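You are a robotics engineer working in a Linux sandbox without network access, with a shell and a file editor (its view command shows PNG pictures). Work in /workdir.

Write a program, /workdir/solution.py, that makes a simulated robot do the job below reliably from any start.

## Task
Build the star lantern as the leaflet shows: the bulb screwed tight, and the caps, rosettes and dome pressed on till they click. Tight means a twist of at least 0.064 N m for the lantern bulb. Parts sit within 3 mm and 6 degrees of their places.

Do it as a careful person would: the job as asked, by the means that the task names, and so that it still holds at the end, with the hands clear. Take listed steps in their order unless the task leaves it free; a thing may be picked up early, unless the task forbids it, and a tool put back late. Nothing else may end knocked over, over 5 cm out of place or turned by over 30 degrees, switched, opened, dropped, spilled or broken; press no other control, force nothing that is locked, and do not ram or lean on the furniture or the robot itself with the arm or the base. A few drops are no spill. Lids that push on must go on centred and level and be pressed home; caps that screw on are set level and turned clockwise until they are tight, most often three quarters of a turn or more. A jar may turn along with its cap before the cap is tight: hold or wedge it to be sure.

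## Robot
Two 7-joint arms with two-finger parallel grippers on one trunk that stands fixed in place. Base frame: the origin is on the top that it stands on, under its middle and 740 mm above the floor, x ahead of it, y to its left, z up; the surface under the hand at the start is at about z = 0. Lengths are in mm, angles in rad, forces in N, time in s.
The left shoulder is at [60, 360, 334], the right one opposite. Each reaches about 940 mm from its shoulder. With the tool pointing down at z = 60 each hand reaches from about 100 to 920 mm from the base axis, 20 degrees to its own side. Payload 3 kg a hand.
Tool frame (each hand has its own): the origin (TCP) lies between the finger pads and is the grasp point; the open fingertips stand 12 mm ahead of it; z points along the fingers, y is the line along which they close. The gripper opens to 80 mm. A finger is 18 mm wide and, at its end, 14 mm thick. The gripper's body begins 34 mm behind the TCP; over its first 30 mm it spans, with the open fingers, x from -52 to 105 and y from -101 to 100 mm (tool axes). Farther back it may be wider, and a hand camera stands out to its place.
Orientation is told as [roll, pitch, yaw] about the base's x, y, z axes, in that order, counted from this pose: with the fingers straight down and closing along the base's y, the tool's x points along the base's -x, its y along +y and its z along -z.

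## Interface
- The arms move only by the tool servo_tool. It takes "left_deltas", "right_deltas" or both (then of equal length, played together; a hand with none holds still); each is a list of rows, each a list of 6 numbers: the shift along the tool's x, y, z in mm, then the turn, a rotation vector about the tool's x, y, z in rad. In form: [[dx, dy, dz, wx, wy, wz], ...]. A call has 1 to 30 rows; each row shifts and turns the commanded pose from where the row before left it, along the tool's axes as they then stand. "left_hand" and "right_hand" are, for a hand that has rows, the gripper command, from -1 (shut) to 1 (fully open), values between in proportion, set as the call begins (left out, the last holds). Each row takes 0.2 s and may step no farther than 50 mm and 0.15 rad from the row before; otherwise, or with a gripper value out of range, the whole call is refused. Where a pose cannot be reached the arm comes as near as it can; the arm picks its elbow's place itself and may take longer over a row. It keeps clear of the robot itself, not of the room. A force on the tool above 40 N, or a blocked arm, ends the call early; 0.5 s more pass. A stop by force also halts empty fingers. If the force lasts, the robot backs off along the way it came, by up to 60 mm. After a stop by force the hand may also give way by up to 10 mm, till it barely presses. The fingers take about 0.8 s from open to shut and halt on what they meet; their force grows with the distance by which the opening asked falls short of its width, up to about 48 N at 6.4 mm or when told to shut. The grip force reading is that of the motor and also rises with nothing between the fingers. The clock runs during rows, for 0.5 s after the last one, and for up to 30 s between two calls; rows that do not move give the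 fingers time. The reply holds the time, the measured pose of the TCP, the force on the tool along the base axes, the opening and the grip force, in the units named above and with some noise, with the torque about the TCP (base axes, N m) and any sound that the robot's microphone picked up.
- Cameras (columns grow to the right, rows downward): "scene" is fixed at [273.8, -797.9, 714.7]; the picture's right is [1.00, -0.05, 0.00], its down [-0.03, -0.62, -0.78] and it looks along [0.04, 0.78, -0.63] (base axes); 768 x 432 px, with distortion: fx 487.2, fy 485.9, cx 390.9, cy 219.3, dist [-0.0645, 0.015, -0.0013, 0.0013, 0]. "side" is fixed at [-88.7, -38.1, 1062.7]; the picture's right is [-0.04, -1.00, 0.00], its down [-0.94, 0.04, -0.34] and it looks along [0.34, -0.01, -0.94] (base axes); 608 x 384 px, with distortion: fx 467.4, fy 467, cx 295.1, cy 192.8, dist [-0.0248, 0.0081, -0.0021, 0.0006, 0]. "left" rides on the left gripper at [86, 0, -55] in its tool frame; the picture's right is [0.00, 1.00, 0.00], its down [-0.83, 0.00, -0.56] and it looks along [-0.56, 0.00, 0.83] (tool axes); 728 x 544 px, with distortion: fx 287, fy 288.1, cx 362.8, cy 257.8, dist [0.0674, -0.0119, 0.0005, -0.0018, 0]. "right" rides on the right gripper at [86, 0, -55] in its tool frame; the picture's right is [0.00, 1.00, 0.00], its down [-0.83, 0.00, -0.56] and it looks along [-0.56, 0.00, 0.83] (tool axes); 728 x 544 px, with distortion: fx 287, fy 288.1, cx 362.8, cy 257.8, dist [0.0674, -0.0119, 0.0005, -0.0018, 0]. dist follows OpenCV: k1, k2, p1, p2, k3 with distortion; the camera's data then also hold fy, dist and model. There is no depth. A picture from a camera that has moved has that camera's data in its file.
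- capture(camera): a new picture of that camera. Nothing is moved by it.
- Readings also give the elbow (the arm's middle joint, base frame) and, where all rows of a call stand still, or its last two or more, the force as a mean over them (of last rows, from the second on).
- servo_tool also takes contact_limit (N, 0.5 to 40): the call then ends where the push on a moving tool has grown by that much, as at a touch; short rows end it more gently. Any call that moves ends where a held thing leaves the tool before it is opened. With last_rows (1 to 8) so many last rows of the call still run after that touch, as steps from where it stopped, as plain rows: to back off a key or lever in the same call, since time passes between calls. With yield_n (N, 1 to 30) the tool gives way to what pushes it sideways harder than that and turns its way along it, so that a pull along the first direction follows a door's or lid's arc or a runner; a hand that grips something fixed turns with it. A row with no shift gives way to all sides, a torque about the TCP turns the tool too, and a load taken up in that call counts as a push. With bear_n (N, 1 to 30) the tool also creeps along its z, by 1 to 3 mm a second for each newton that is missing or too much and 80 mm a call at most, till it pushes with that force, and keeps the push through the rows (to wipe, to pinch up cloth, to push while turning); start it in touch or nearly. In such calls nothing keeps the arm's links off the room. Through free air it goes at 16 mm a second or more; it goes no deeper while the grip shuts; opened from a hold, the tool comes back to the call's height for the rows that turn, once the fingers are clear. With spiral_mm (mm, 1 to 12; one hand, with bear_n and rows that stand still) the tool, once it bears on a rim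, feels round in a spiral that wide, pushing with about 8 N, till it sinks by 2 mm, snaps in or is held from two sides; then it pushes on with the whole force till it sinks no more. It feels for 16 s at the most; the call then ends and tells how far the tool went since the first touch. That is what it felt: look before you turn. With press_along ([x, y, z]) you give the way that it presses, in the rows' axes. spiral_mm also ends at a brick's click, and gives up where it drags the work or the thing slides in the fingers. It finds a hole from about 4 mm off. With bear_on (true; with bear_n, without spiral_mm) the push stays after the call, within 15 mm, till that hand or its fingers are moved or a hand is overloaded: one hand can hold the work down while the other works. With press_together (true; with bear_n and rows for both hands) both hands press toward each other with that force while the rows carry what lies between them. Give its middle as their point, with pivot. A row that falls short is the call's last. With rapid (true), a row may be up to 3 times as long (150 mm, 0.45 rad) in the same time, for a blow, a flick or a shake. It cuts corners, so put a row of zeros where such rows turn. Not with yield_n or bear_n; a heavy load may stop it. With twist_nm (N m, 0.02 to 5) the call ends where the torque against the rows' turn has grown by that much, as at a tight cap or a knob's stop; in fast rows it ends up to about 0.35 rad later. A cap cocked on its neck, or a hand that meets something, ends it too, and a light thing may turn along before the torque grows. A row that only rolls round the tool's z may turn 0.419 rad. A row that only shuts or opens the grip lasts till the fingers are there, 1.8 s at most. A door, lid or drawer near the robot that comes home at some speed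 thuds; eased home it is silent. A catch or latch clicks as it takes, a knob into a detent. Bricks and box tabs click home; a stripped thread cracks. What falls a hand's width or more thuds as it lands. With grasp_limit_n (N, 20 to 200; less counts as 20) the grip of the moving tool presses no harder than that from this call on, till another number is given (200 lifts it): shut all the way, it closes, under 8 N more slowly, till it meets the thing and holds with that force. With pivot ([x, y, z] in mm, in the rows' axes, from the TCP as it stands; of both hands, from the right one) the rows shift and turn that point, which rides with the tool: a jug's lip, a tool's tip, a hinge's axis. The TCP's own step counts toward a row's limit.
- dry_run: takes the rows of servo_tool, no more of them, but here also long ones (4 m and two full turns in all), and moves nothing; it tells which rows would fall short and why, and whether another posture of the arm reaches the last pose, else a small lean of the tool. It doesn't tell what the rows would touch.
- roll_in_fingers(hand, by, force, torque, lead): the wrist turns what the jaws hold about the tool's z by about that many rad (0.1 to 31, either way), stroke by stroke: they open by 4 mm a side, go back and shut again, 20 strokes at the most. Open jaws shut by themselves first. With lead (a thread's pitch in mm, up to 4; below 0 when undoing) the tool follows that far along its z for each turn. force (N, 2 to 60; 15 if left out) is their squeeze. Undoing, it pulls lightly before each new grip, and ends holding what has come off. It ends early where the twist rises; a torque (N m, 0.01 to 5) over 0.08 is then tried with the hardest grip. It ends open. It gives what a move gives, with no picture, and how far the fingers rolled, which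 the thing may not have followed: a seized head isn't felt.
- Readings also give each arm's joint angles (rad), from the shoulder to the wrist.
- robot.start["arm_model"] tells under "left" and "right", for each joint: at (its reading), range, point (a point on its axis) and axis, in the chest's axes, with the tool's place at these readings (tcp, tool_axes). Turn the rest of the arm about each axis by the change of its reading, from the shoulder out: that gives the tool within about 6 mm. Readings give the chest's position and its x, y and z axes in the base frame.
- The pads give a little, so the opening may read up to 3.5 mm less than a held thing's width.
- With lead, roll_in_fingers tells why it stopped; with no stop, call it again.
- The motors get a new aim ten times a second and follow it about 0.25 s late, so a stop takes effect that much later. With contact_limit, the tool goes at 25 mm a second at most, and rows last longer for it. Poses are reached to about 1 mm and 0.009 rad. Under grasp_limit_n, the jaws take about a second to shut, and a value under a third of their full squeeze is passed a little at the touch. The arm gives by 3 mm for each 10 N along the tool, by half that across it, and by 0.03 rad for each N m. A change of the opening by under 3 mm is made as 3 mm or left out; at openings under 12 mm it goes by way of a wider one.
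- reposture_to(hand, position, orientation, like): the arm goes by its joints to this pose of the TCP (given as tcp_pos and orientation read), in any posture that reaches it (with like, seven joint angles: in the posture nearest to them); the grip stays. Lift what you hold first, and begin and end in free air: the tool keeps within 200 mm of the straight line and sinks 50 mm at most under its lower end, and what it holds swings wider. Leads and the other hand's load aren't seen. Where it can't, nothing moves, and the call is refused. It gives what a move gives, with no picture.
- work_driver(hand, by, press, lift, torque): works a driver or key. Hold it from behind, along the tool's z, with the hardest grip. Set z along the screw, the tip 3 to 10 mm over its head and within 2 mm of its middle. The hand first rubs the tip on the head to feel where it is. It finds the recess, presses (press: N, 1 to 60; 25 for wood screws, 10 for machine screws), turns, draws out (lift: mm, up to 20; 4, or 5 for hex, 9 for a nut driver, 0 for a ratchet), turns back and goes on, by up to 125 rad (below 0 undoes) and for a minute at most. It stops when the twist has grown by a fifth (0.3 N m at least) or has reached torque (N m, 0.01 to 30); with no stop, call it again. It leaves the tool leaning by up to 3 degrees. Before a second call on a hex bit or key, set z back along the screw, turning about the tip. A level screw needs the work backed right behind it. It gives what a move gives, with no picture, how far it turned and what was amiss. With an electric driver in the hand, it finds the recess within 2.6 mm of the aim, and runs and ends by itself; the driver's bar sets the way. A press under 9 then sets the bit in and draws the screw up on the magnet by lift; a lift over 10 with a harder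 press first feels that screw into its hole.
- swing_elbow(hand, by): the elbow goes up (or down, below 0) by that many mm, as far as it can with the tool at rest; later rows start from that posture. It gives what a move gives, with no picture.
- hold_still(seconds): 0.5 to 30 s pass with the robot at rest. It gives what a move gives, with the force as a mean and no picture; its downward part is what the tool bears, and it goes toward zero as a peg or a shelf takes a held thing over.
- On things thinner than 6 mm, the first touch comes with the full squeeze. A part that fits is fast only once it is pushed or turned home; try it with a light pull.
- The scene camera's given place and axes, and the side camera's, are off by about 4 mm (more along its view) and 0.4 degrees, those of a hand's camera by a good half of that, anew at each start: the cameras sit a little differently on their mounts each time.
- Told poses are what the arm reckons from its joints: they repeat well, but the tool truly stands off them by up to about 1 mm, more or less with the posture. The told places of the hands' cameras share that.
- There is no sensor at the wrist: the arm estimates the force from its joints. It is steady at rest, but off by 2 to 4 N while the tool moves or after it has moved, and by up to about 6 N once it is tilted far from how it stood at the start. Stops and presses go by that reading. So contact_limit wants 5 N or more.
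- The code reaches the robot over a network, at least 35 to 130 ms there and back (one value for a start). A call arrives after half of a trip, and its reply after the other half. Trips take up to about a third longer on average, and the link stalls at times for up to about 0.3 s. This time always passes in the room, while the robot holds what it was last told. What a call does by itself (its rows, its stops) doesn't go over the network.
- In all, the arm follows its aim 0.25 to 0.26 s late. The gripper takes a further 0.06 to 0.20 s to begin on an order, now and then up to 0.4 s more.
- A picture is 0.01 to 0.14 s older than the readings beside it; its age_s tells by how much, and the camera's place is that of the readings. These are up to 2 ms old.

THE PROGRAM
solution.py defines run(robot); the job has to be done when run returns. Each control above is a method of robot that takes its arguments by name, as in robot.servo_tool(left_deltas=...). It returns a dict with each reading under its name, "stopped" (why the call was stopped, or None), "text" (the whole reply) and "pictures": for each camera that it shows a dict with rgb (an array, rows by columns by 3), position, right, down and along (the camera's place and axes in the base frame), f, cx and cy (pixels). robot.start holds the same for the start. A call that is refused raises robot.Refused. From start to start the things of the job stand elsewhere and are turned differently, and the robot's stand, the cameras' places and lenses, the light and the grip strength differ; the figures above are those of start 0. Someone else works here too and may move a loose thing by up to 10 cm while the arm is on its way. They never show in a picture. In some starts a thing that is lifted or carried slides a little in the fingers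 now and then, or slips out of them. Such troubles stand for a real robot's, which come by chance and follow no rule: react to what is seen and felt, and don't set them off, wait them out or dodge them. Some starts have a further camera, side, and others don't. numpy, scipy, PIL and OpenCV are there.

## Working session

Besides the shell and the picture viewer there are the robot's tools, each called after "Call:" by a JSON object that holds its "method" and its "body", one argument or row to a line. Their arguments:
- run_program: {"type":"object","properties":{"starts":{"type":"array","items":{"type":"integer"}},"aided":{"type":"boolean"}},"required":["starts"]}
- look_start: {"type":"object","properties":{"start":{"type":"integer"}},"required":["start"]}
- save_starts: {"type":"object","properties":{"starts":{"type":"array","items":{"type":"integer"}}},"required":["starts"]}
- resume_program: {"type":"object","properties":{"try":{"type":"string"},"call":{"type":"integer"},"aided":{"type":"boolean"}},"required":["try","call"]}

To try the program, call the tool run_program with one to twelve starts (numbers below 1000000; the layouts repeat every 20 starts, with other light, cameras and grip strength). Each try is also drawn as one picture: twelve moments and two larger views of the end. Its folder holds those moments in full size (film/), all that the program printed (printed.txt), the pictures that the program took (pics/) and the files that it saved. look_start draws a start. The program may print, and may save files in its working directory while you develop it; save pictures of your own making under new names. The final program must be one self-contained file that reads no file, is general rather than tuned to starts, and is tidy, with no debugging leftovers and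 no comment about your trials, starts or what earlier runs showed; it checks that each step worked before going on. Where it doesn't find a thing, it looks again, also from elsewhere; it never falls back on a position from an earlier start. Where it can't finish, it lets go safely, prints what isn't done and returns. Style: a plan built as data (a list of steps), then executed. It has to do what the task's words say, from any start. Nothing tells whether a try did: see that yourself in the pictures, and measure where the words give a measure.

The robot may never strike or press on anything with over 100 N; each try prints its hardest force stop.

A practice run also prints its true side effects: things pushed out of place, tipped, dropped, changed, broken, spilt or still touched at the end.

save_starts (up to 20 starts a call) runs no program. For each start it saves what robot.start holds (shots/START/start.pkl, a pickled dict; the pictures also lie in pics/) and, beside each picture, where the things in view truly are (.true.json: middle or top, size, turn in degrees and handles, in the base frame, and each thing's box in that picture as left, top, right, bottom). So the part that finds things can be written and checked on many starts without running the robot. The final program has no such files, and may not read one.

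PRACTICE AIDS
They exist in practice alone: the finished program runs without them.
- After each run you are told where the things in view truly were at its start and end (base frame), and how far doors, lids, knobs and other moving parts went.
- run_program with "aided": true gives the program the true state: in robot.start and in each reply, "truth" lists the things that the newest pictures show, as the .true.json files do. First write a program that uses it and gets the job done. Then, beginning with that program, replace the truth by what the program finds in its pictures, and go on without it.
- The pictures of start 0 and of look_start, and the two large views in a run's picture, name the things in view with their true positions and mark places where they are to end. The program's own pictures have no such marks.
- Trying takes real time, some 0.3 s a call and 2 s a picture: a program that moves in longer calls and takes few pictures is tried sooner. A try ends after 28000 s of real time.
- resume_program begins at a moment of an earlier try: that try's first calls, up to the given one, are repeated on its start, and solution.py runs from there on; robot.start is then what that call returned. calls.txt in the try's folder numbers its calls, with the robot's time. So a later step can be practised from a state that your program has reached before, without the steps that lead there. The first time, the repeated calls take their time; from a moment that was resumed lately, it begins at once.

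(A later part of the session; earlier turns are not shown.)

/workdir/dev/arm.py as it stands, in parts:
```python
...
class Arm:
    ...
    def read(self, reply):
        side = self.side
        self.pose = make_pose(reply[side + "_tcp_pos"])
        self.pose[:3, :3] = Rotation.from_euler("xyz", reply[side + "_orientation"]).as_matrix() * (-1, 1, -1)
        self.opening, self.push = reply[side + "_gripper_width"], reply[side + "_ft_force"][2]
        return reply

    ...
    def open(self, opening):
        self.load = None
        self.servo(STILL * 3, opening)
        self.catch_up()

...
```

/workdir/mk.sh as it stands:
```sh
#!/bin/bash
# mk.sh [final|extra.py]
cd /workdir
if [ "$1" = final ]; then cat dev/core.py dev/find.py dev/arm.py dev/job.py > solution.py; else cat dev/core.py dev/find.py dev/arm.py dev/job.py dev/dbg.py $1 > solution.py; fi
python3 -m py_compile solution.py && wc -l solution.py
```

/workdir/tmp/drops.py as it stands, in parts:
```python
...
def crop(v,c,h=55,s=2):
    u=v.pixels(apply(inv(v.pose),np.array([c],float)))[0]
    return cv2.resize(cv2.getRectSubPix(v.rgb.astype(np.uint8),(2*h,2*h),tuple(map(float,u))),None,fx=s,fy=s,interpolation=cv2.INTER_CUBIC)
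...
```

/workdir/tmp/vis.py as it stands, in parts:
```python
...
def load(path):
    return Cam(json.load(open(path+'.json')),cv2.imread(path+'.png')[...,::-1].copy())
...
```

Call:
{"method": "run_program", "body": {
  "starts": [100,101,102,103,104,105,106,107,108,109]
}}

```text
start 100: the program ran to its end; ended at 988 s after 659 calls; force stops 1, the hardest at 40 N; side effects: none; picture: runs/023_start100/film.png
truly, at the start (base frame, mm): lantern frame middle [285.0, 33.0, 22.0], turned -80.0 degrees; red star point middle [368.0, 286.0, 14.0], turned -76.0 degrees; yellow star point middle [186.0, 384.0, 14.0], turned -94.0 degrees; blue star point middle [360.0, 390.0, 14.0], turned -81.0 degrees; orange star point middle [204.0, 275.0, 14.0], turned -72.0 degrees; purple star point middle [272.0, 390.0, 14.0], turned -91.0 degrees; brass cap middle [235.0, -185.0, 13.0], turned -90.0 degrees; brass cap middle [185.0, -220.0, 13.0], turned -90.0 degrees; brass cap middle [232.0, -260.0, 13.0], turned -90.0 degrees; brass cap middle [185.0, -300.0, 13.0], turned -90.0 degrees; brass cap middle [235.0, -335.0, 13.0], turned -90.0 degrees; green rosette middle [370.0, -188.0, 14.0], turned -90.0 degrees; green rosette middle [372.0, -258.0, 14.0], turned -73.0 degrees; green rosette middle [300.0, -190.0, 14.0], turned -56.0 degrees; green rosette middle [298.0, -260.0, 14.0], turned -39.0 degrees; green rosette middle [300.0, -330.0, 14.0], turned -22.0 degrees
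truly, at the end (base frame, mm): lantern frame middle [286.0, 30.0, 22.0], turned -80.0 degrees; red star point middle [350.0, 41.0, 24.0], turned 11.0 degrees; yellow star point middle [288.0, 100.0, 24.0], turned 82.0 degrees; blue star point middle [213.0, 60.0, 24.0], turned 154.0 degrees; orange star point middle [228.0, -25.0, 24.0], turned -134.0 degrees; purple star point middle [313.0, -35.0, 24.0], turned -62.0 degrees; brass cap middle [335.0, 38.0, 43.0], turned -68.0 degrees; brass cap middle [225.0, 53.0, 43.0], turned -72.0 degrees; brass cap middle [285.0, 86.0, 43.0], turned -62.0 degrees; brass cap middle [305.0, -23.0, 43.0], turned -86.0 degrees; brass cap middle [238.0, -14.0, 43.0], turned -15.0 degrees; green rosette middle [337.0, 90.0, 24.0], turned -7.0 degrees; green rosette middle [237.0, 104.0, 24.0], turned -44.0 degrees; green rosette middle [193.0, 13.0, 24.0], turned 65.0 degrees; green rosette middle [266.0, -57.0, 24.0], turned -80.0 degrees; green rosette middle [355.0, -9.0, 24.0], turned -8.0 degrees
orange point: the dome isn't where it was
The lantern is built.

start 101: the program ran to its end; ended at 850 s after 499 calls; force stops 0; side effects: none; picture: runs/023_start101/film.png
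truly, at the start (base frame, mm): lantern frame middle [331.0, -36.0, 22.0], turned -89.0 degrees; red star point middle [403.0, 227.0, 14.0], turned -91.0 degrees; yellow star point middle [253.0, 369.0, 14.0], turned -109.0 degrees; blue star point middle [422.0, 330.0, 14.0], turned -96.0 degrees; orange star point middle [242.0, 260.0, 14.0], turned -87.0 degrees; purple star point middle [337.0, 352.0, 14.0], turned -106.0 degrees; brass cap middle [277.0, -254.0, 13.0], turned -85.0 degrees; brass cap middle [230.0, -294.0, 13.0], turned -85.0 degrees; brass cap middle [281.0, -329.0, 13.0], turned -85.0 degrees; brass cap middle [238.0, -373.0, 13.0], turned -85.0 degrees; brass cap middle [291.0, -404.0, 13.0], turned -85.0 degrees; green rosette middle [411.0, -245.0, 14.0], turned -85.0 degrees; green rosette middle [420.0, -314.0, 14.0], turned -68.0 degrees; green rosette middle [342.0, -253.0, 14.0], turned -51.0 degrees; green rosette middle [346.0, -323.0, 14.0], turned -34.0 degrees; green rosette middle [355.0, -393.0, 14.0], turned -17.0 degrees
truly, at the end (base frame, mm): lantern frame middle [331.0, -37.0, 22.0], turned -89.0 degrees; red star point middle [394.0, -36.0, 24.0], turned 2.0 degrees; yellow star point middle [343.0, 31.0, 24.0], turned 73.0 degrees; blue star point middle [263.0, 3.0, 24.0], turned 145.0 degrees; orange star point middle [265.0, -82.0, 24.0], turned -143.0 degrees; purple star point middle [346.0, -106.0, 24.0], turned -71.0 degrees; brass cap middle [380.0, -36.0, 43.0], turned -95.0 degrees; brass cap middle [276.0, -72.0, 43.0], turned -58.0 degrees; brass cap middle [275.0, -4.0, 43.0], turned -33.0 degrees; brass cap middle [341.0, -92.0, 43.0], turned -44.0 degrees; brass cap middle [339.0, 18.0, 43.0],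 turned -19.0 degrees; green rosette middle [391.0, 15.0, 24.0], turned -89.0 degrees; green rosette middle [294.0, 44.0, 24.0], turned -53.0 degrees; green rosette middle [236.0, -39.0, 24.0], turned -16.0 degrees; green rosette middle [393.0, -86.0, 24.0], turned 19.0 degrees; green rosette middle [297.0, -120.0, 24.0], turned 19.0 degrees
The lantern is built.

start 102: the program ran to its end; ended at 868 s after 539 calls; force stops 0; side effects: none; picture: runs/023_start102/film.png
truly, at the start (base frame, mm): lantern frame middle [341.0, 32.0, 22.0], turned -99.0 degrees; red star point middle [389.0, 271.0, 14.0], turned -82.0 degrees; yellow star point middle [219.0, 388.0, 14.0], turned -100.0 degrees; blue star point middle [392.0, 376.0, 14.0], turned -87.0 degrees; orange star point middle [225.0, 278.0, 14.0], turned -78.0 degrees; purple star point middle [305.0, 385.0, 14.0], turned -97.0 degrees; brass cap middle [253.0, -185.0, 13.0], turned -86.0 degrees; brass cap middle [205.0, -223.0, 13.0], turned -86.0 degrees; brass cap middle [255.0, -260.0, 13.0], turned -86.0 degrees; brass cap middle [210.0, -303.0, 13.0], turned -86.0 degrees; brass cap middle [262.0, -335.0, 13.0], turned -86.0 degrees; green rosette middle [388.0, -180.0, 14.0], turned -86.0 degrees; green rosette middle [394.0, -249.0, 14.0], turned -69.0 degrees; green rosette middle [318.0, -186.0, 14.0], turned -52.0 degrees; green rosette middle [320.0, -256.0, 14.0], turned -35.0 degrees; green rosette middle [327.0, -326.0, 14.0], turned -18.0 degrees
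truly, at the end (base frame, mm): lantern frame middle [342.0, 30.0, 22.0], turned -98.0 degrees; red star point middle [407.0, 21.0, 24.0], turned -8.0 degrees; yellow star point middle [367.0, 96.0, 24.0], turned 64.0 degrees; blue star point middle [282.0, 82.0, 24.0], turned 136.0 degrees; orange star point middle [271.0, -3.0, 24.0], turned -152.0 degrees; purple star point middle [347.0, -40.0, 24.0], turned -80.0 degrees; brass cap middle [391.0, 23.0, 43.0], turned -85.0 degrees; brass cap middle [283.0, 4.0, 43.0], turned -61.0 degrees; brass cap middle [360.0, 83.0, 43.0], turned -47.0 degrees; brass cap middle [344.0, -26.0, 43.0], turned -12.0 degrees; brass cap middle [292.0, 72.0, 43.0], turned 10.0 degrees; green rosette middle [410.0, 71.0, 24.0], turned -26.0 degrees; green rosette middle [319.0, 116.0, 24.0], turned -63.0 degrees; green rosette middle [249.0, 44.0, 24.0], turned -26.0 degrees; green rosette middle [296.0, -46.0, 24.0], turned -98.0 degrees; green rosette middle [396.0, -29.0, 24.0], turned -27.0 degrees
red point: the red point isn't where it was
The lantern is built.

start 103: the program ran to its end; ended at 875 s after 524 calls; force stops 1, the hardest at 40 N; side effects: none; picture: runs/023_start103/film.png
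truly, at the start (base frame, mm): lantern frame middle [311.0, -2.0, 22.0], turned -95.0 degrees; red star point middle [382.0, 236.0, 14.0], turned -89.0 degrees; yellow star point middle [226.0, 371.0, 14.0], turned -107.0 degrees; blue star point middle [397.0, 340.0, 14.0], turned -94.0 degrees; orange star point middle [220.0, 261.0, 14.0], turned -85.0 degrees; purple star point middle [311.0, 358.0, 14.0], turned -104.0 degrees; brass cap middle [241.0, -252.0, 13.0], turned -74.0 degrees; brass cap middle [202.0, -299.0, 13.0], turned -74.0 degrees; brass cap middle [258.0, -325.0, 13.0], turned -74.0 degrees; brass cap middle [223.0, -376.0, 13.0], turned -74.0 degrees; brass cap middle [281.0, -397.0, 13.0], turned -74.0 degrees; green rosette middle [371.0, -219.0, 14.0], turned -74.0 degrees; green rosette middle [392.0, -286.0, 14.0], turned -57.0 degrees; green rosette middle [305.0, -240.0, 14.0], turned -40.0 degrees; green rosette middle [321.0, -308.0, 14.0], turned -23.0 degrees; green rosette middle [342.0, -375.0, 14.0], turned -6.0 degrees
truly, at the end (base frame, mm): lantern frame middle [314.0, -5.0, 22.0], turned -96.0 degrees; red star point middle [378.0, -13.0, 24.0], turned -6.0 degrees; yellow star point middle [336.0, 62.0, 24.0], turned 66.0 degrees; blue star point middle [253.0, 45.0, 24.0], turned 137.0 degrees; orange star point middle [243.0, -40.0, 24.0], turned -151.0 degrees; purple star point middle [321.0, -75.0, 24.0], turned -78.0 degrees; brass cap middle [330.0, 49.0, 43.0], turned -58.0 degrees; brass cap middle [317.0, -61.0, 43.0], turned -35.0 degrees; brass cap middle [263.0, 35.0, 43.0], turned -20.0 degrees; brass cap middle [255.0, -33.0, 43.0], turned -45.0 degrees; brass cap middle [363.0, -11.0, 43.0], turned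 -21.0 degrees; green rosette middle [380.0, 38.0, 24.0], turned 83.0 degrees; green rosette middle [288.0, 80.0, 24.0], turned -61.0 degrees; green rosette middle [270.0, -83.0, 24.0], turned -132.0 degrees; green rosette middle [369.0, -62.0, 24.0], turned 12.0 degrees; green rosette middle [220.0, 5.0, 24.0], turned 120.0 degrees
The lantern is built.

start 104: the program ran to its end; ended at 936 s after 565 calls; force stops 0; side effects: none; picture: runs/023_start104/film.png
truly, at the start (base frame, mm): lantern frame middle [293.0, -8.0, 22.0], turned -175.0 degrees; red star point middle [404.0, 254.0, 14.0], turned -84.0 degrees; yellow star point middle [239.0, 376.0, 14.0], turned -102.0 degrees; blue star point middle [411.0, 358.0, 14.0], turned -89.0 degrees; orange star point middle [241.0, 266.0, 14.0], turned -80.0 degrees; purple star point middle [324.0, 370.0, 14.0], turned -99.0 degrees; brass cap middle [285.0, -235.0, 13.0], turned -90.0 degrees; brass cap middle [235.0, -270.0, 13.0], turned -90.0 degrees; brass cap middle [282.0, -310.0, 13.0], turned -90.0 degrees; brass cap middle [235.0, -350.0, 13.0], turned -90.0 degrees; brass cap middle [285.0, -385.0, 13.0], turned -90.0 degrees; green rosette middle [420.0, -238.0, 14.0], turned -90.0 degrees; green rosette middle [422.0, -308.0, 14.0], turned -73.0 degrees; green rosette middle [350.0, -240.0, 14.0], turned -56.0 degrees; green rosette middle [348.0, -310.0, 14.0], turned -39.0 degrees; green rosette middle [350.0, -380.0, 14.0], turned -22.0 degrees
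truly, at the end (base frame, mm): lantern frame middle [292.0, -9.0, 22.0], turned -175.0 degrees; red star point middle [298.0, -73.0, 24.0], turned -85.0 degrees; yellow star point middle [362.0, -16.0, 24.0], turned -13.0 degrees; blue star point middle [330.0, 62.0, 24.0], turned 59.0 degrees; orange star point middle [244.0, 54.0, 24.0], turned 132.0 degrees; purple star point middle [224.0, -28.0, 24.0], turned -157.0 degrees; brass cap middle [296.0, -58.0, 43.0], turned -74.0 degrees; brass cap middle [253.0, 43.0, 43.0], turned -55.0 degrees; brass cap middle [348.0, -14.0, 43.0], turned -51.0 degrees; brass cap middle [238.0, -23.0, 43.0], turned 26.0 degrees; brass cap middle [321.0, 49.0, 43.0], turned -21.0 degrees; green rosette middle [347.0, -66.0, 24.0], turned -103.0 degrees; green rosette middle [371.0, 33.0, 24.0], turned 41.0 degrees; green rosette middle [284.0, 85.0, 24.0], turned -103.0 degrees; green rosette middle [208.0, 19.0, 24.0], turned 41.0 degrees; green rosette middle [247.0, -74.0, 24.0], turned -103.0 degrees
rosette 3: the right hand didn't get where it was sent
The lantern is built.

start 105: the program ran to its end; ended at 973 s after 610 calls; force stops 1, the hardest at 40 N; side effects: none; picture: runs/023_start105/film.png
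truly, at the start (base frame, mm): lantern frame middle [310.0, -4.0, 22.0], turned -89.0 degrees; red star point middle [384.0, 241.0, 14.0], turned -93.0 degrees; yellow star point middle [239.0, 388.0, 14.0], turned -111.0 degrees; blue star point middle [407.0, 344.0, 14.0], turned -98.0 degrees; orange star point middle [224.0, 278.0, 14.0], turned -89.0 degrees; purple star point middle [322.0, 368.0, 14.0], turned -108.0 degrees; brass cap middle [256.0, -208.0, 13.0], turned -89.0 degrees; brass cap middle [206.0, -244.0, 13.0], turned -89.0 degrees; brass cap middle [254.0, -283.0, 13.0], turned -89.0 degrees; brass cap middle [208.0, -324.0, 13.0], turned -89.0 degrees; brass cap middle [259.0, -358.0, 13.0], turned -89.0 degrees; green rosette middle [391.0, -209.0, 14.0], turned -89.0 degrees; green rosette middle [394.0, -279.0, 14.0], turned -72.0 degrees; green rosette middle [321.0, -212.0, 14.0], turned -55.0 degrees; green rosette middle [320.0, -282.0, 14.0], turned -38.0 degrees; green rosette middle [323.0, -352.0, 14.0], turned -21.0 degrees
truly, at the end (base frame, mm): lantern frame middle [311.0, -6.0, 22.0], turned -89.0 degrees; red star point middle [375.0, -5.0, 24.0], turned 0.0 degrees; yellow star point middle [324.0, 63.0, 24.0], turned 73.0 degrees; blue star point middle [244.0, 36.0, 24.0], turned 145.0 degrees; orange star point middle [244.0, -50.0, 24.0], turned -144.0 degrees; purple star point middle [326.0, -75.0, 24.0], turned -71.0 degrees; brass cap middle [360.0, -6.0, 43.0], turned -81.0 degrees; brass cap middle [255.0, -41.0, 43.0], turned -58.0 degrees; brass cap middle [319.0, 49.0, 43.0], turned -49.0 degrees; brass cap middle [320.0, -61.0, 43.0], turned -49.0 degrees; brass cap middle [255.0, 27.0, 43.0], turned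 -46.0 degrees; green rosette middle [371.0, 45.0, 24.0], turned -17.0 degrees; green rosette middle [275.0, 75.0, 24.0], turned -54.0 degrees; green rosette middle [216.0, -7.0, 24.0], turned -17.0 degrees; green rosette middle [276.0, -88.0, 24.0], turned -89.0 degrees; green rosette middle [372.0, -56.0, 24.0], turned -18.0 degrees
cap 4: the cap isn't where it was
The lantern is built.

start 106: the program ran to its end; ended at 867 s after 508 calls; force stops 0; side effects: none; picture: runs/023_start106/film.png
truly, at the start (base frame, mm): lantern frame middle [307.0, -35.0, 22.0], turned -85.0 degrees; red star point middle [395.0, 244.0, 14.0], turned -86.0 degrees; yellow star point middle [232.0, 371.0, 14.0], turned -104.0 degrees; blue star point middle [404.0, 349.0, 14.0], turned -91.0 degrees; orange star point middle [231.0, 261.0, 14.0], turned -82.0 degrees; purple star point middle [317.0, 362.0, 14.0], turned -101.0 degrees; brass cap middle [275.0, -239.0, 13.0], turned -90.0 degrees; brass cap middle [225.0, -274.0, 13.0], turned -90.0 degrees; brass cap middle [273.0, -314.0, 13.0], turned -90.0 degrees; brass cap middle [226.0, -354.0, 13.0], turned -90.0 degrees; brass cap middle [276.0, -389.0, 13.0], turned -90.0 degrees; green rosette middle [410.0, -241.0, 14.0], turned -90.0 degrees; green rosette middle [413.0, -311.0, 14.0], turned -73.0 degrees; green rosette middle [340.0, -243.0, 14.0], turned -56.0 degrees; green rosette middle [339.0, -313.0, 14.0], turned -39.0 degrees; green rosette middle [341.0, -383.0, 14.0], turned -22.0 degrees
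truly, at the end (base frame, mm): lantern frame middle [305.0, -35.0, 22.0], turned -86.0 degrees; red star point middle [369.0, -31.0, 24.0], turned 4.0 degrees; yellow star point middle [313.0, 34.0, 24.0], turned 76.0 degrees; blue star point middle [235.0, 2.0, 24.0], turned 148.0 degrees; orange star point middle [241.0, -83.0, 24.0], turned -139.0 degrees; purple star point middle [323.0, -104.0, 24.0], turned -68.0 degrees; brass cap middle [354.0, -32.0, 43.0], turned -79.0 degrees; brass cap middle [252.0, -73.0, 43.0], turned -56.0 degrees; brass cap middle [247.0, -5.0, 43.0], turned -42.0 degrees; brass cap middle [318.0, -90.0, 43.0], turned -82.0 degrees; brass cap middle [310.0, 20.0, 43.0], turned -24.0 degrees; green rosette middle [362.0, 19.0, 24.0], turned -85.0 degrees; green rosette middle [264.0, 44.0, 24.0], turned -50.0 degrees; green rosette middle [210.0, -42.0, 24.0], turned -14.0 degrees; green rosette middle [275.0, -120.0, 24.0], turned -50.0 degrees; green rosette middle [369.0, -82.0, 24.0], turned -15.0 degrees
The lantern is built.

start 107: the program ran to its end; ended at 473 s after 212 calls; force stops 0; side effects: none; picture: runs/023_start107/film.png
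truly, at the start (base frame, mm): lantern frame middle [316.0, -27.0, 22.0], turned -92.0 degrees; red star point middle [412.0, 253.0, 14.0], turned -78.0 degrees; yellow star point middle [233.0, 357.0, 14.0], turned -96.0 degrees; blue star point middle [407.0, 358.0, 14.0], turned -83.0 degrees; orange star point middle [248.0, 248.0, 14.0], turned -74.0 degrees; purple star point middle [319.0, 360.0, 14.0], turned -93.0 degrees; brass cap middle [274.0, -224.0, 13.0], turned -92.0 degrees; brass cap middle [223.0, -257.0, 13.0], turned -92.0 degrees; brass cap middle [268.0, -299.0, 13.0], turned -92.0 degrees; brass cap middle [220.0, -337.0, 13.0], turned -92.0 degrees; brass cap middle [268.0, -374.0, 13.0], turned -92.0 degrees; green rosette middle [409.0, -232.0, 14.0], turned -92.0 degrees; green rosette middle [408.0, -302.0, 14.0], turned -75.0 degrees; green rosette middle [339.0, -232.0, 14.0], turned -58.0 degrees; green rosette middle [334.0, -302.0, 14.0], turned -41.0 degrees; green rosette middle [333.0, -372.0, 14.0], turned -24.0 degrees
truly, at the end (base frame, mm): lantern frame middle [315.0, -28.0, 22.0], turned -92.0 degrees; red star point middle [412.0, 253.0, 14.0], turned -78.0 degrees; yellow star point middle [233.0, 357.0, 14.0], turned -96.0 degrees; blue star point middle [407.0, 358.0, 14.0], turned -83.0 degrees; orange star point middle [248.0, 248.0, 14.0], turned -74.0 degrees; purple star point middle [319.0, 360.0, 14.0], turned -93.0 degrees; brass cap middle [274.0, -224.0, 13.0], turned -92.0 degrees; brass cap middle [223.0, -257.0, 13.0], turned -92.0 degrees; brass cap middle [268.0, -299.0, 13.0], turned -92.0 degrees; brass cap middle [220.0, -337.0, 13.0], turned -92.0 degrees; brass cap middle [268.0, -374.0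, 13.0], turned -92.0 degrees; green rosette middle [409.0, -232.0, 14.0], turned -92.0 degrees; green rosette middle [408.0, -302.0, 14.0], turned -75.0 degrees; green rosette middle [339.0, -232.0, 14.0], turned -58.0 degrees; green rosette middle [334.0, -302.0, 14.0], turned -41.0 degrees; green rosette middle [333.0, -372.0, 14.0], turned -24.0 degrees
bulb: the bulb isn't down in its socket
bulb: no bulb was found
bulb: no bulb was found
bulb: no bulb was found
bulb: no bulb was found
bulb: no bulb was found
bulb: no bulb was found
bulb: no bulb was found
bulb: no bulb was found
bulb: no bulb was found
bulb: no bulb was found
bulb: the bulb can't be gripped where it is
bulb: no bulb was found
bulb: no bulb was found
Not done: bulb, red point, blue point, purple point, orange point, yellow point, cap 1, cap 2, cap 3, cap 4, cap 5, rosette 1, rosette 2, rosette 3, rosette 4, rosette 5, dome

start 108: the program ran to its end; ended at 840 s after 521 calls; force stops 0; side effects: none; picture: runs/023_start108/film.png
truly, at the start (base frame, mm): lantern frame middle [278.0, 141.0, 22.0], turned -97.0 degrees; red star point middle [383.0, 377.0, 14.0], turned -81.0 degrees; yellow star point middle [211.0, 490.0, 14.0], turned -99.0 degrees; blue star point middle [384.0, 481.0, 14.0], turned -86.0 degrees; orange star point middle [219.0, 380.0, 14.0], turned -77.0 degrees; purple star point middle [297.0, 488.0, 14.0], turned -96.0 degrees; brass cap middle [202.0, -89.0, 13.0], turned -83.0 degrees; brass cap middle [157.0, -129.0, 13.0], turned -83.0 degrees; brass cap middle [208.0, -163.0, 13.0], turned -83.0 degrees; brass cap middle [166.0, -209.0, 13.0], turned -83.0 degrees; brass cap middle [220.0, -238.0, 13.0], turned -83.0 degrees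; green rosette middle [337.0, -76.0, 14.0], turned -83.0 degrees; green rosette middle [347.0, -145.0, 14.0], turned -66.0 degrees; green rosette middle [267.0, -86.0, 14.0], turned -49.0 degrees; green rosette middle [274.0, -156.0, 14.0], turned -32.0 degrees; green rosette middle [284.0, -225.0, 14.0], turned -15.0 degrees
truly, at the end (base frame, mm): lantern frame middle [277.0, 141.0, 22.0], turned -97.0 degrees; red star point middle [340.0, 132.0, 24.0], turned -7.0 degrees; yellow star point middle [300.0, 207.0, 24.0], turned 65.0 degrees; blue star point middle [216.0, 191.0, 24.0], turned 137.0 degrees; orange star point middle [205.0, 106.0, 24.0], turned -151.0 degrees; purple star point middle [282.0, 71.0, 24.0], turned -79.0 degrees; brass cap middle [327.0, 134.0, 43.0], turned -92.0 degrees; brass cap middle [294.0, 194.0, 43.0], turned -44.0 degrees; brass cap middle [227.0, 181.0, 43.0], turned -67.0 degrees; brass cap middle [280.0, 85.0, 43.0], turned -71.0 degrees; brass cap middle [218.0, 114.0, 43.0], turned -84.0 degrees; green rosette middle [344.0, 183.0, 24.0], turned -25.0 degrees; green rosette middle [253.0, 226.0, 24.0], turned -96.0 degrees; green rosette middle [184.0, 152.0, 24.0], turned -24.0 degrees; green rosette middle [232.0, 64.0, 24.0], turned 82.0 degrees; green rosette middle [332.0, 83.0, 24.0], turned -26.0 degrees
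The lantern is built.

start 109: the program ran to its end; ended at 833 s after 521 calls; force stops 0; side effects: none; picture: runs/023_start109/film.png
truly, at the start (base frame, mm): lantern frame middle [305.0, -17.0, 22.0], turned -82.0 degrees; red star point middle [414.0, 223.0, 14.0], turned -88.0 degrees; yellow star point middle [257.0, 356.0, 14.0], turned -106.0 degrees; blue star point middle [428.0, 327.0, 14.0], turned -93.0 degrees; orange star point middle [252.0, 246.0, 14.0], turned -84.0 degrees; purple star point middle [342.0, 344.0, 14.0], turned -103.0 degrees; brass cap middle [271.0, -231.0, 13.0], turned -92.0 degrees; brass cap middle [220.0, -264.0, 13.0], turned -92.0 degrees; brass cap middle [265.0, -306.0, 13.0], turned -92.0 degrees; brass cap middle [217.0, -344.0, 13.0], turned -92.0 degrees; brass cap middle [265.0, -381.0, 13.0], turned -92.0 degrees; green rosette middle [406.0, -240.0, 14.0], turned -92.0 degrees; green rosette middle [405.0, -310.0, 14.0], turned -75.0 degrees; green rosette middle [336.0, -239.0, 14.0], turned -58.0 degrees; green rosette middle [331.0, -309.0, 14.0], turned -41.0 degrees; green rosette middle [330.0, -379.0, 14.0], turned -24.0 degrees
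truly, at the end (base frame, mm): lantern frame middle [349.0, -43.0, 22.0], turned -83.0 degrees; red star point middle [411.0, -35.0, 24.0], turned 7.0 degrees; yellow star point middle [354.0, 26.0, 24.0], turned 79.0 degrees; blue star point middle [276.0, -10.0, 24.0], turned 151.0 degrees; orange star point middle [287.0, -95.0, 24.0], turned -137.0 degrees; purple star point middle [371.0, -111.0, 24.0], turned -65.0 degrees; brass cap middle [398.0, -37.0, 43.0], turned -85.0 degrees; brass cap middle [298.0, -84.0, 43.0], turned -88.0 degrees; brass cap middle [351.0, 12.0, 43.0], turned -61.0 degrees; brass cap middle [365.0, -97.0, 43.0], turned -97.0 degrees; brass cap middle [289.0, -17.0, 43.0], turned -25.0 degrees; green rosette middle [403.0, 14.0, 24.0], turned -11.0 degrees; green rosette middle [303.0, 33.0, 24.0], turned -47.0 degrees; green rosette middle [255.0, -55.0, 24.0], turned -10.0 degrees; green rosette middle [324.0, -129.0, 24.0], turned -83.0 degrees; green rosette middle [416.0, -86.0, 24.0], turned -11.0 degrees
bulb: the frame didn't look the same from all sides
The lantern is built.
```

View /workdir/runs/023_start107/film.png

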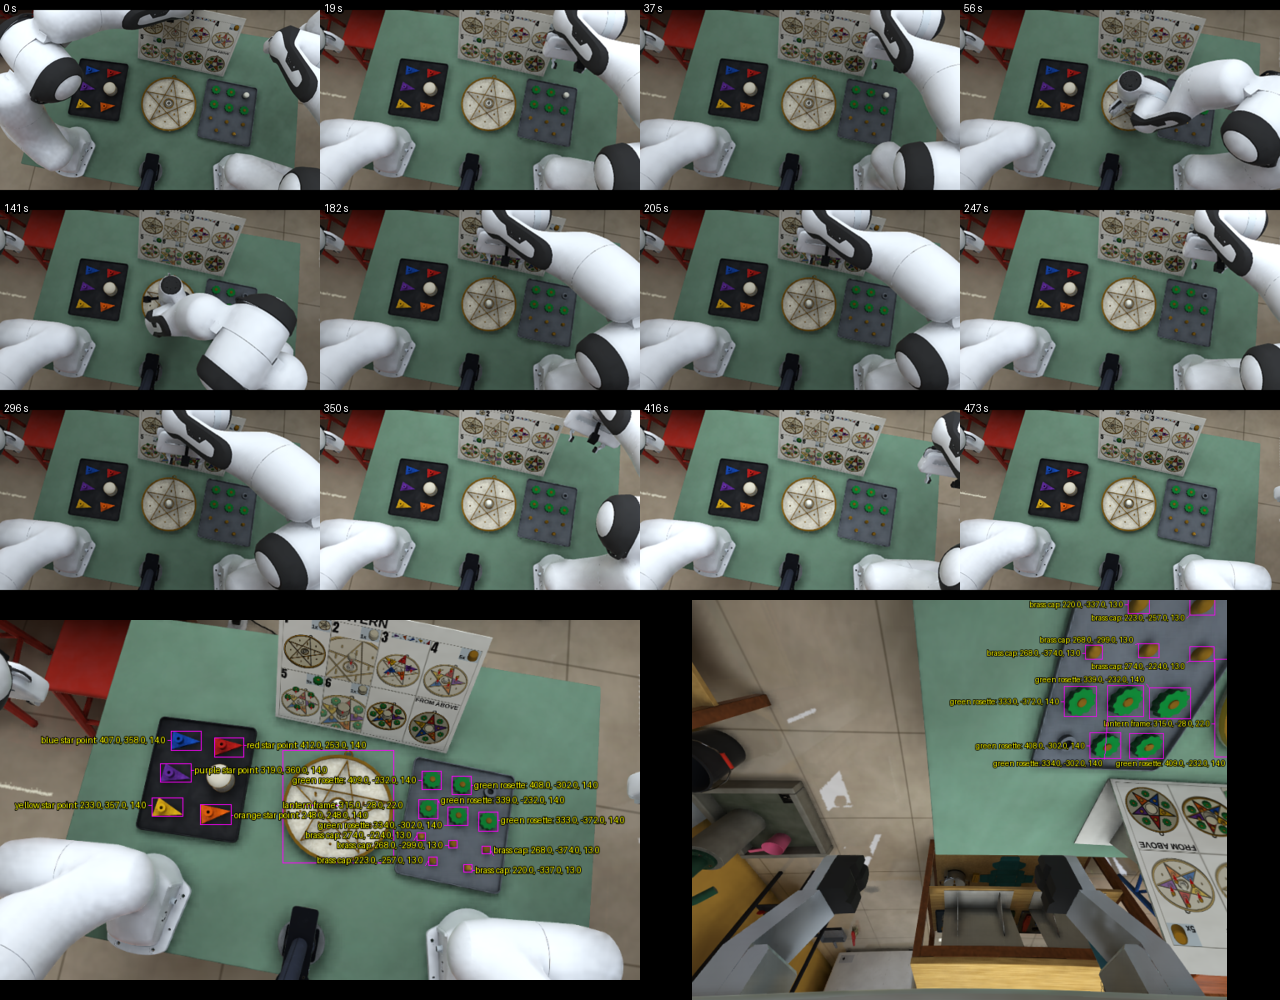

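```bash
cd /workdir; cp solution.py sol_023.py; ls runs/023_start107 runs/023_start107/pics | head -40; sed -n 1,70p runs/023_start107/calls.txt | cut -c1-220
```

```text
runs/023_start107:
calls.txt
film
film.png
pics
printed.txt
solution.py

runs/023_start107/pics:
000_left.json
000_left.png
000_right.json
000_right.png
000_scene.json
000_scene.png
000_side.json
000_side.png
006_right.json
006_right.png
007_right.json
007_right.png
011_left.json
011_left.png
012_left.json
012_left.png
016_right.json
016_right.png
019_right.json
019_right.png
023_right.json
023_right.png
026_right.json
026_right.png
030_right.json
030_right.png
033_right.json
033_right.png
037_right.json
037_right.png
041_right.json
1 1.2 s servo_tool
2 2.4 s servo_tool
3 6.4 s servo_tool
4 8.2 s servo_tool
5 8.2 s capture
6 8.4 s capture
7 10.8 s servo_tool
8 13.0 s servo_tool
9 13.1 s capture
10 13.2 s capture
11 15.6 s servo_tool
12 19.1 s servo_tool
13 19.2 s capture
14 19.6 s dry_run
15 22.2 s servo_tool
16 22.2 s capture
17 22.4 s dry_run
18 24.4 s servo_tool
19 24.4 s capture
20 24.6 s dry_run
21 27.8 s servo_tool
22 27.9 s capture
23 28.0 s dry_run
24 31.2 s servo_tool
25 31.2 s capture
26 37.0 s servo_tool
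27 37.1 s capture
28 38.4 s dry_run
29 38.5 s dry_run
30 40.9 s servo_tool
31 41.0 s capture
32 42.8 s servo_tool
33 44.2 s servo_tool
34 44.3 s capture
35 45.3 s servo_tool
36 48.7 s servo_tool
37 51.5 s servo_tool
38 52.9 s servo_tool
39 53.0 s dry_run
40 55.9 s servo_tool
41 57.1 s servo_tool
42 57.2 s capture
43 58.3 s servo_tool
44 62.4 s servo_tool
45 62.5 s capture
46 64.0 s servo_tool
47 107.3 s roll_in_fingers
48 140.8 s roll_in_fingers
49 161.8 s roll_in_fingers
50 163.0 s servo_tool
51 164.6 s servo_tool
52 164.6 s capture
53 166.0 s servo_tool
54 168.9 s servo_tool
55 170.8 s servo_tool
56 172.1 s servo_tool
57 174.1 s servo_tool
58 178.2 s servo_tool
59 178.2 s capture
60 181.8 s servo_tool
61 181.9 s capture
62 186.7 s servo_tool
63 186.8 s capture
64 190.2 s servo_tool
65 190.2 s capture
66 194.2 s servo_tool
67 194.3 s capture
68 196.7 s servo_tool
69 198.7 s servo_tool
70 201.1 s servo_tool
```

```bash
cd /workdir && ./mk.sh && grep -h "< feel_top" runs/018_*/log.txt runs/020_*/log.txt runs/019_*/log.txt | head -0; for f in runs/01[89]_*/log.txt runs/02[012]_*/log.txt; do echo -n "$f: "; awk '/> screw/{s=1} s&&/< feel_top/{print $3; exit}' $f | tr '\n' ' '; echo; done; grep -A12 "> screw" runs/020_start20/log.txt | cut -c1-420
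```

```text
1496 solution.py
runs/018_start10/log.txt: 0.0 
runs/018_start11/log.txt: -0.5 
runs/018_start12/log.txt: 0.0 
runs/018_start13/log.txt: -0.4 
runs/018_start14/log.txt: -0.4 
runs/018_start16/log.txt: -0.4 
runs/018_start8/log.txt: -0.1 
runs/018_start9/log.txt: -0.2 
runs/019_start0/log.txt: -0.2 
runs/019_start15/log.txt: -0.3 
runs/019_start17/log.txt: -0.0 
runs/019_start18/log.txt: -0.4 
runs/019_start19/log.txt: 0.1 
runs/019_start4/log.txt: -0.1 
runs/020_start20/log.txt: -0.0 
runs/020_start25/log.txt: -0.7 
runs/020_start31/log.txt: 0.2 
runs/020_start35/log.txt: 0.1 
runs/021_start21/log.txt: -0.4 
runs/021_start22/log.txt: -0.1 
runs/021_start23/log.txt: -0.5 
runs/021_start24/log.txt: -0.6 
runs/022_start26/log.txt: 0.0 
runs/022_start27/log.txt: -0.0 
runs/022_start28/log.txt: 0.4 
runs/022_start29/log.txt: 0.0 
> screw bulb
. #46 64.6 r [276.6 31.8 46.7 1.12 -0.] w33.1 g0.0 F[-0.4 0.8 -0.3] 
. #47 110.5 r [276.3 30. 43.5 1.55 -0.01] w38.1 g0.1 F[0.2 0. -0.5] fingers rolled: 9.006 | strokes: 5
. #48 145.9 r [275.6 30.5 41.1 -1.18 -0.] w38.1 g0.0 F[0.2 0.1 -0.3] fingers rolled: 9.006 | strokes: 4
. #49 167.3 r [275.7 30.7 40.9 1.35 -0.01] w38.1 g0.0 F[0.4 -0.1 -0.1] fingers rolled: 0.384 | strokes: 2 | stopped: the twist at the wrist rose to the torque asked for
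. #50 168.5 r [275.7 30.7 40.9 1.35 -0.01] w35.1 g0.1 F[0.3 0. 0.] 
. #51 170.1 r [275.7 30.7 72.3 1.35 -0.01] w35.1 g0.0 F[-0.3 0.2 -1.1] 
~ #52 fit_frame [275.34 30.38 -0.06 0.03 0.04 9.89] d[-1.23 -0.79 -0.06 0.03 0.04 0.04] n1558 s0.89
> feel_top bulb
. #53 171.6 r [275.6 30.8 80.6 1.35 -0.] w35.1 g0.1 F[0.8 -0.3 0.5] 
. #54 174.8 r [275.6 30.8 80.4 1.35 -0.] w0.0 g38.6 F[0.8 -0.2 0.5] 
. #55 178.0 r [275.5 30.9 64.5 1.35 -0.] w0.0 g38.2 F[-0.5 0.1 0.6] stopped in row 13 (right hand): TOUCH
< feel_top -0.0 cpu0.0
```

Call:
{"method": "run_program", "body": {
  "starts": [107,104]
}}

```text
start 107: the program ran to its end; ended at 847 s after 521 calls; force stops 0; side effects: none; picture: runs/024_start107/film.png
truly, at the start (base frame, mm): lantern frame middle [316.0, -27.0, 22.0], turned -92.0 degrees; red star point middle [412.0, 253.0, 14.0], turned -78.0 degrees; yellow star point middle [233.0, 357.0, 14.0], turned -96.0 degrees; blue star point middle [407.0, 358.0, 14.0], turned -83.0 degrees; orange star point middle [248.0, 248.0, 14.0], turned -74.0 degrees; purple star point middle [319.0, 360.0, 14.0], turned -93.0 degrees; brass cap middle [274.0, -224.0, 13.0], turned -92.0 degrees; brass cap middle [223.0, -257.0, 13.0], turned -92.0 degrees; brass cap middle [268.0, -299.0, 13.0], turned -92.0 degrees; brass cap middle [220.0, -337.0, 13.0], turned -92.0 degrees; brass cap middle [268.0, -374.0, 13.0], turned -92.0 degrees; green rosette middle [409.0, -232.0, 14.0], turned -92.0 degrees; green rosette middle [408.0, -302.0, 14.0], turned -75.0 degrees; green rosette middle [339.0, -232.0, 14.0], turned -58.0 degrees; green rosette middle [334.0, -302.0, 14.0], turned -41.0 degrees; green rosette middle [333.0, -372.0, 14.0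], turned -24.0 degrees
truly, at the end (base frame, mm): lantern frame middle [315.0, -29.0, 22.0], turned -92.0 degrees; red star point middle [378.0, -31.0, 24.0], turned -2.0 degrees; yellow star point middle [331.0, 40.0, 24.0], turned 70.0 degrees; blue star point middle [249.0, 16.0, 24.0], turned 142.0 degrees; orange star point middle [246.0, -70.0, 24.0], turned -146.0 degrees; purple star point middle [327.0, -98.0, 24.0], turned -74.0 degrees; brass cap middle [364.0, -30.0, 43.0], turned -71.0 degrees; brass cap middle [258.0, -61.0, 43.0], turned -69.0 degrees; brass cap middle [326.0, 26.0, 43.0], turned -52.0 degrees; brass cap middle [322.0, -84.0, 43.0], turned -105.0 degrees; brass cap middle [260.0, 7.0, 43.0], turned -37.0 degrees; green rosette middle [377.0, 20.0, 24.0], turned -20.0 degrees; green rosette middle [282.0, 54.0, 24.0], turned -56.0 degrees; green rosette middle [220.0, -26.0, 24.0], turned -20.0 degrees; green rosette middle [277.0, -109.0, 24.0], turned -92.0 degrees; green rosette middle [374.0, -81.0, 24.0], turned -20.0 degrees
The lantern is built.

start 104: the program ran to its end; ended at 885 s after 544 calls; force stops 0; side effects: none; picture: runs/024_start104/film.png
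truly, at the start (base frame, mm): lantern frame middle [293.0, -8.0, 22.0], turned -175.0 degrees; red star point middle [404.0, 254.0, 14.0], turned -84.0 degrees; yellow star point middle [239.0, 376.0, 14.0], turned -102.0 degrees; blue star point middle [411.0, 358.0, 14.0], turned -89.0 degrees; orange star point middle [241.0, 266.0, 14.0], turned -80.0 degrees; purple star point middle [324.0, 370.0, 14.0], turned -99.0 degrees; brass cap middle [285.0, -235.0, 13.0], turned -90.0 degrees; brass cap middle [235.0, -270.0, 13.0], turned -90.0 degrees; brass cap middle [282.0, -310.0, 13.0], turned -90.0 degrees; brass cap middle [235.0, -350.0, 13.0], turned -90.0 degrees; brass cap middle [285.0, -385.0, 13.0], turned -90.0 degrees; green rosette middle [420.0, -238.0, 14.0], turned -90.0 degrees; green rosette middle [422.0, -308.0, 14.0], turned -73.0 degrees; green rosette middle [350.0, -240.0, 14.0], turned -56.0 degrees; green rosette middle [348.0, -310.0, 14.0], turned -39.0 degrees; green rosette middle [350.0, -380.0, 14.0], turned -22.0 degrees
truly, at the end (base frame, mm): lantern frame middle [295.0, -9.0, 22.0], turned -176.0 degrees; red star point middle [301.0, -73.0, 24.0], turned -86.0 degrees; yellow star point middle [365.0, -17.0, 24.0], turned -14.0 degrees; blue star point middle [333.0, 61.0, 24.0], turned 58.0 degrees; orange star point middle [248.0, 55.0, 24.0], turned 130.0 degrees; purple star point middle [228.0, -29.0, 24.0], turned -157.0 degrees; brass cap middle [299.0, -59.0, 43.0], turned -69.0 degrees; brass cap middle [257.0, 43.0, 43.0], turned -64.0 degrees; brass cap middle [351.0, -14.0, 43.0], turned -43.0 degrees; brass cap middle [241.0, -23.0, 43.0], turned 27.0 degrees; brass cap middle [325.0, 49.0, 43.0],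 turned -20.0 degrees; green rosette middle [350.0, -66.0, 24.0], turned 4.0 degrees; green rosette middle [374.0, 32.0, 24.0], turned 40.0 degrees; green rosette middle [288.0, 85.0, 24.0], turned -103.0 degrees; green rosette middle [211.0, 19.0, 24.0], turned 40.0 degrees; green rosette middle [250.0, -74.0, 24.0], turned 5.0 degrees
The lantern is built.
```

```bash
cd /workdir && grep -A14 "> screw" runs/024_start107/log.txt | cut -c1-260; ls runs/023_start107/pics/*.png | sed -n 14,20p; python3 - <<'E'
import json,glob
for r in ('023','024'):
    for f in sorted(glob.glob(f'/workdir/runs/{r}_start107/pics/0[456]*_right.json'))[:5]:
        d=json.load(open(f)); print(f[-22:], d['position'], d['right'])
E
sed -n 44,58p runs/024_start107/calls.txt
```

```text
> screw bulb
. #46 64.0 r [305.1 -27.6 45.9 0.92 0.] w33.3 g0.0 F[-1.1 -0.6 4.1] 
. #47 108.9 r [305.7 -28.5 42.9 1.33 -0.] w38.3 g0.1 F[-0.2 0.2 2.9] fingers rolled: 9.006 | strokes: 5
. #48 143.0 r [306. -28.4 40.4 -1.38 0.] w38.3 g0.0 F[-0.5 -1.3 1.1] fingers rolled: 9.006 | strokes: 4
. #49 164.2 r [305.9 -28.4 40.4 2.16 -0.] w38.0 g0.1 F[-0.2 -1.5 2.1] fingers rolled: 0.559 | strokes: 2 | stopped: the twist at the wrist rose to the torque asked for
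. #50 165.4 r [305.9 -28.4 40.4 2.16 -0.] w35.0 g0.1 F[-0.4 -1.3 2.2] 
. #51 167.0 r [306.3 -29. 72.3 2.16 -0.] w35.0 g0.1 F[-2.3 -1.2 -1.1] 
~ #52 fit_frame [305.26 -28.4 -0.2 -0.2 0.01 -1.44] d[0.4 -1.5 -0.2 -0.2 0.01 0.05] n1506 s0.90
> feel_top bulb
. #53 168.4 r [305.1 -28.5 80.2 2.16 -0.] w35.0 g0.0 F[-0.1 0.2 -1.1] 
. #54 171.2 r [305.1 -28.5 80. 2.16 -0.] w0.0 g7.4 F[0. 0. -1.] 
. #55 174.5 r [305.5 -28.4 63.9 2.16 -0.] w0.0 g7.4 F[-0.4 -1.2 1.6] stopped in row 14 (right hand): TOUCH
< feel_top -0.5 cpu0.0
. #56 175.5 r [304.8 -28.5 78.8 2.16 -0.] w0.0 g7.0 F[-0.8 -0.7 1.5] 
> carry_out red point
runs/023_start107/pics/033_right.png
runs/023_start107/pics/037_right.png
runs/023_start107/pics/041_right.png
runs/023_start107/pics/051_right.png
runs/023_start107/pics/055_right.png
runs/023_start107/pics/065_right.png
runs/023_start107/pics/073_right.png
07/pics/041_right.json [316.8, -375.0, 114.6] [-0.0672, 0.9977, -0.0056]
07/pics/051_right.json [253.2, -94.2, 129.9] [-0.7921, 0.6104, -0.0016]
07/pics/055_right.json [253.2, -95.0, 100.0] [-0.7922, 0.6103, -0.0013]
07/pics/065_right.json [271.0, -106.1, 126.4] [-0.916, 0.4011, -0.0005]
07/pics/041_right.json [317.8, -359.3, 113.6] [0.1247, 0.9922, -0.0021]
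07/pics/051_right.json [252.8, -95.8, 130.1] [-0.7971, 0.604, 0.0031]
07/pics/055_right.json [252.9, -95.2, 99.9] [-0.7968, 0.6043, -0.0032]
07/pics/065_right.json [353.2, -99.9, 126.0] [-0.8307, -0.5567, -0.0009]
44 62.5 s servo_tool
45 62.5 s capture
46 64.0 s servo_tool
47 108.9 s roll_in_fingers
48 143.0 s roll_in_fingers
49 164.2 s roll_in_fingers
50 165.4 s servo_tool
51 167.0 s servo_tool
52 167.1 s capture
53 168.4 s servo_tool
54 171.2 s servo_tool
55 174.5 s servo_tool
56 175.5 s servo_tool
57 180.1 s servo_tool
58 183.0 s servo_tool
```

```bash
cd /workdir && python3 - <<'E'
from PIL import Image
ims=[Image.open(f'runs/{r}_start107/pics/065_right.png').crop((213,120,513,420)).resize((600,600),Image.LANCZOS) for r in ('023','024')]
o=Image.new('RGB',(1200,600)); o.paste(ims[0],(0,0)); o.paste(ims[1],(600,0)); o.save('tmp/v.png')
E
grep -h "TOUCH" runs/0[12]*/log.txt | wc -l
python3 - <<'E'
import glob,re,collections
# false touches: feel_top results and creep stops
for f in sorted(glob.glob('/workdir/runs/0[12][0-9]_*/log.txt')):
    L=open(f).read().split('\n')
    v=[float(l.split()[2]) for l in L if l.startswith('< feel_top')]
    big=[x for x in v if abs(x)>1.5]
    if big: print(f[-22:],big)
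E
```

```text
684
uns/011_start1/log.txt [2.4]
uns/012_start7/log.txt [1.7]
ns/020_start31/log.txt [6.5]
ns/021_start22/log.txt [6.7]
ns/022_start27/log.txt [1.6]
```

View /workdir/tmp/v.png

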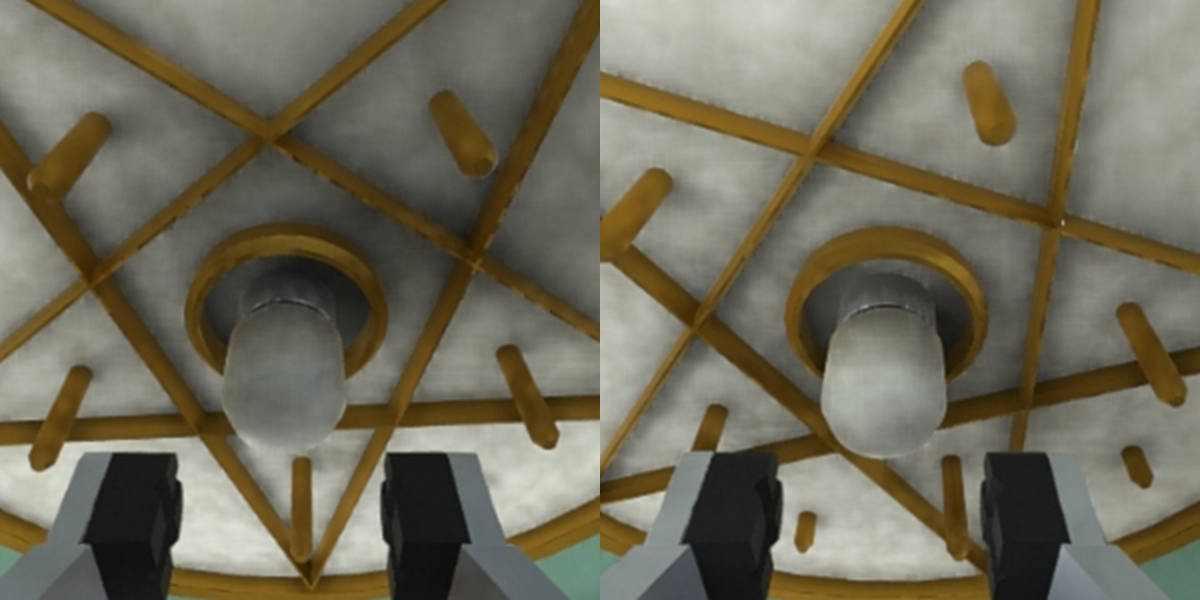

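```bash
cd /workdir && python3 - <<'E'
import glob,re,numpy as np
# force readings in free air: how much does Fz wander between consecutive calls?
d=[]
for f in sorted(glob.glob('/workdir/runs/0[12][0-9]_*/log.txt')):
    L=open(f).read().split('\n')
    for i,l in enumerate(L):
        if 'TOUCH' in l:
            # context function
            ctx=next((x for x in L[i::-1] if x.startswith('> ')),'')
            m=re.search(r'stopped in row (\d+)',l)
            d.append((f[14:-8],ctx,int(m.group(1)) if m else -1,l[:90]))
import collections
c=collections.defaultdict(list)
for f,ctx,row,l in d:
    w=ctx.split(); c[(w[1], w[-1] if w[-1] in('point','dome','bulb','cap','rosette') else w[2] if len(w)>2 else '')].append(row)
for k,v in sorted(c.items()): print(k,len(v),sorted(collections.Counter(v).items()))
E
```

```text
Traceback (most recent call last):
  File "<stdin>", line 15, in <module>
IndexError: list index out of range
```

```bash
cd /workdir && python3 - <<'E'
import glob,re,numpy as np,collections
c=collections.defaultdict(list)
for f in sorted(glob.glob('/workdir/runs/01[89]_*/log.txt')+glob.glob('/workdir/runs/02*/log.txt')):
    L=open(f).read().split('\n')
    for i,l in enumerate(L):
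        if 'TOUCH' in l:
            ctx=next((x for x in L[i::-1] if x.startswith('> ')),'> ?')
            m=re.search(r'stopped in row (\d+)',l)
            w=ctx.split()+['']
            k='point' if 'point' in ctx else w[2]
            c[(w[1],k)].append(int(m.group(1)) if m else -1)
for k,v in sorted(c.items()): print(k,len(v),sorted(collections.Counter(v).items()))
E
```

```text
('feel_top', 'bulb') 28 [(13, 16), (14, 12)]
('feel_top', 'cap') 11 [(12, 7), (13, 4)]
('feel_top', 'dome') 2 [(12, 2)]
('feel_top', 'point') 2 [(9, 1), (10, 1)]
('insert', 'bulb') 25 [(15, 5), (16, 5), (17, 6), (18, 9)]
('insert', 'cap') 110 [(8, 1), (9, 8), (10, 33), (11, 27), (12, 41)]
('insert', 'dome') 16 [(3, 1), (23, 2), (24, 6), (25, 3), (26, 4)]
('insert', 'point') 95 [(6, 2), (7, 2), (8, 1), (9, 2), (10, 1), (12, 5), (13, 2), (17, 2), (18, 2), (19, 10), (20, 17), (21, 11), (22, 38)]
('insert', 'rosette') 77 [(8, 1), (9, 3), (10, 2), (11, 30), (12, 1), (13, 40)]
('pick', 'point') 1 [(9, 1)]
('pinches', 'cap') 2 [(10, 1), (11, 1)]
('set_down', '') 130 [(2, 4), (3, 7), (4, 1), (7, 1), (8, 1), (9, 1), (10, 1), (11, 5), (12, 32), (13, 50), (14, 20), (15, 7)]
```

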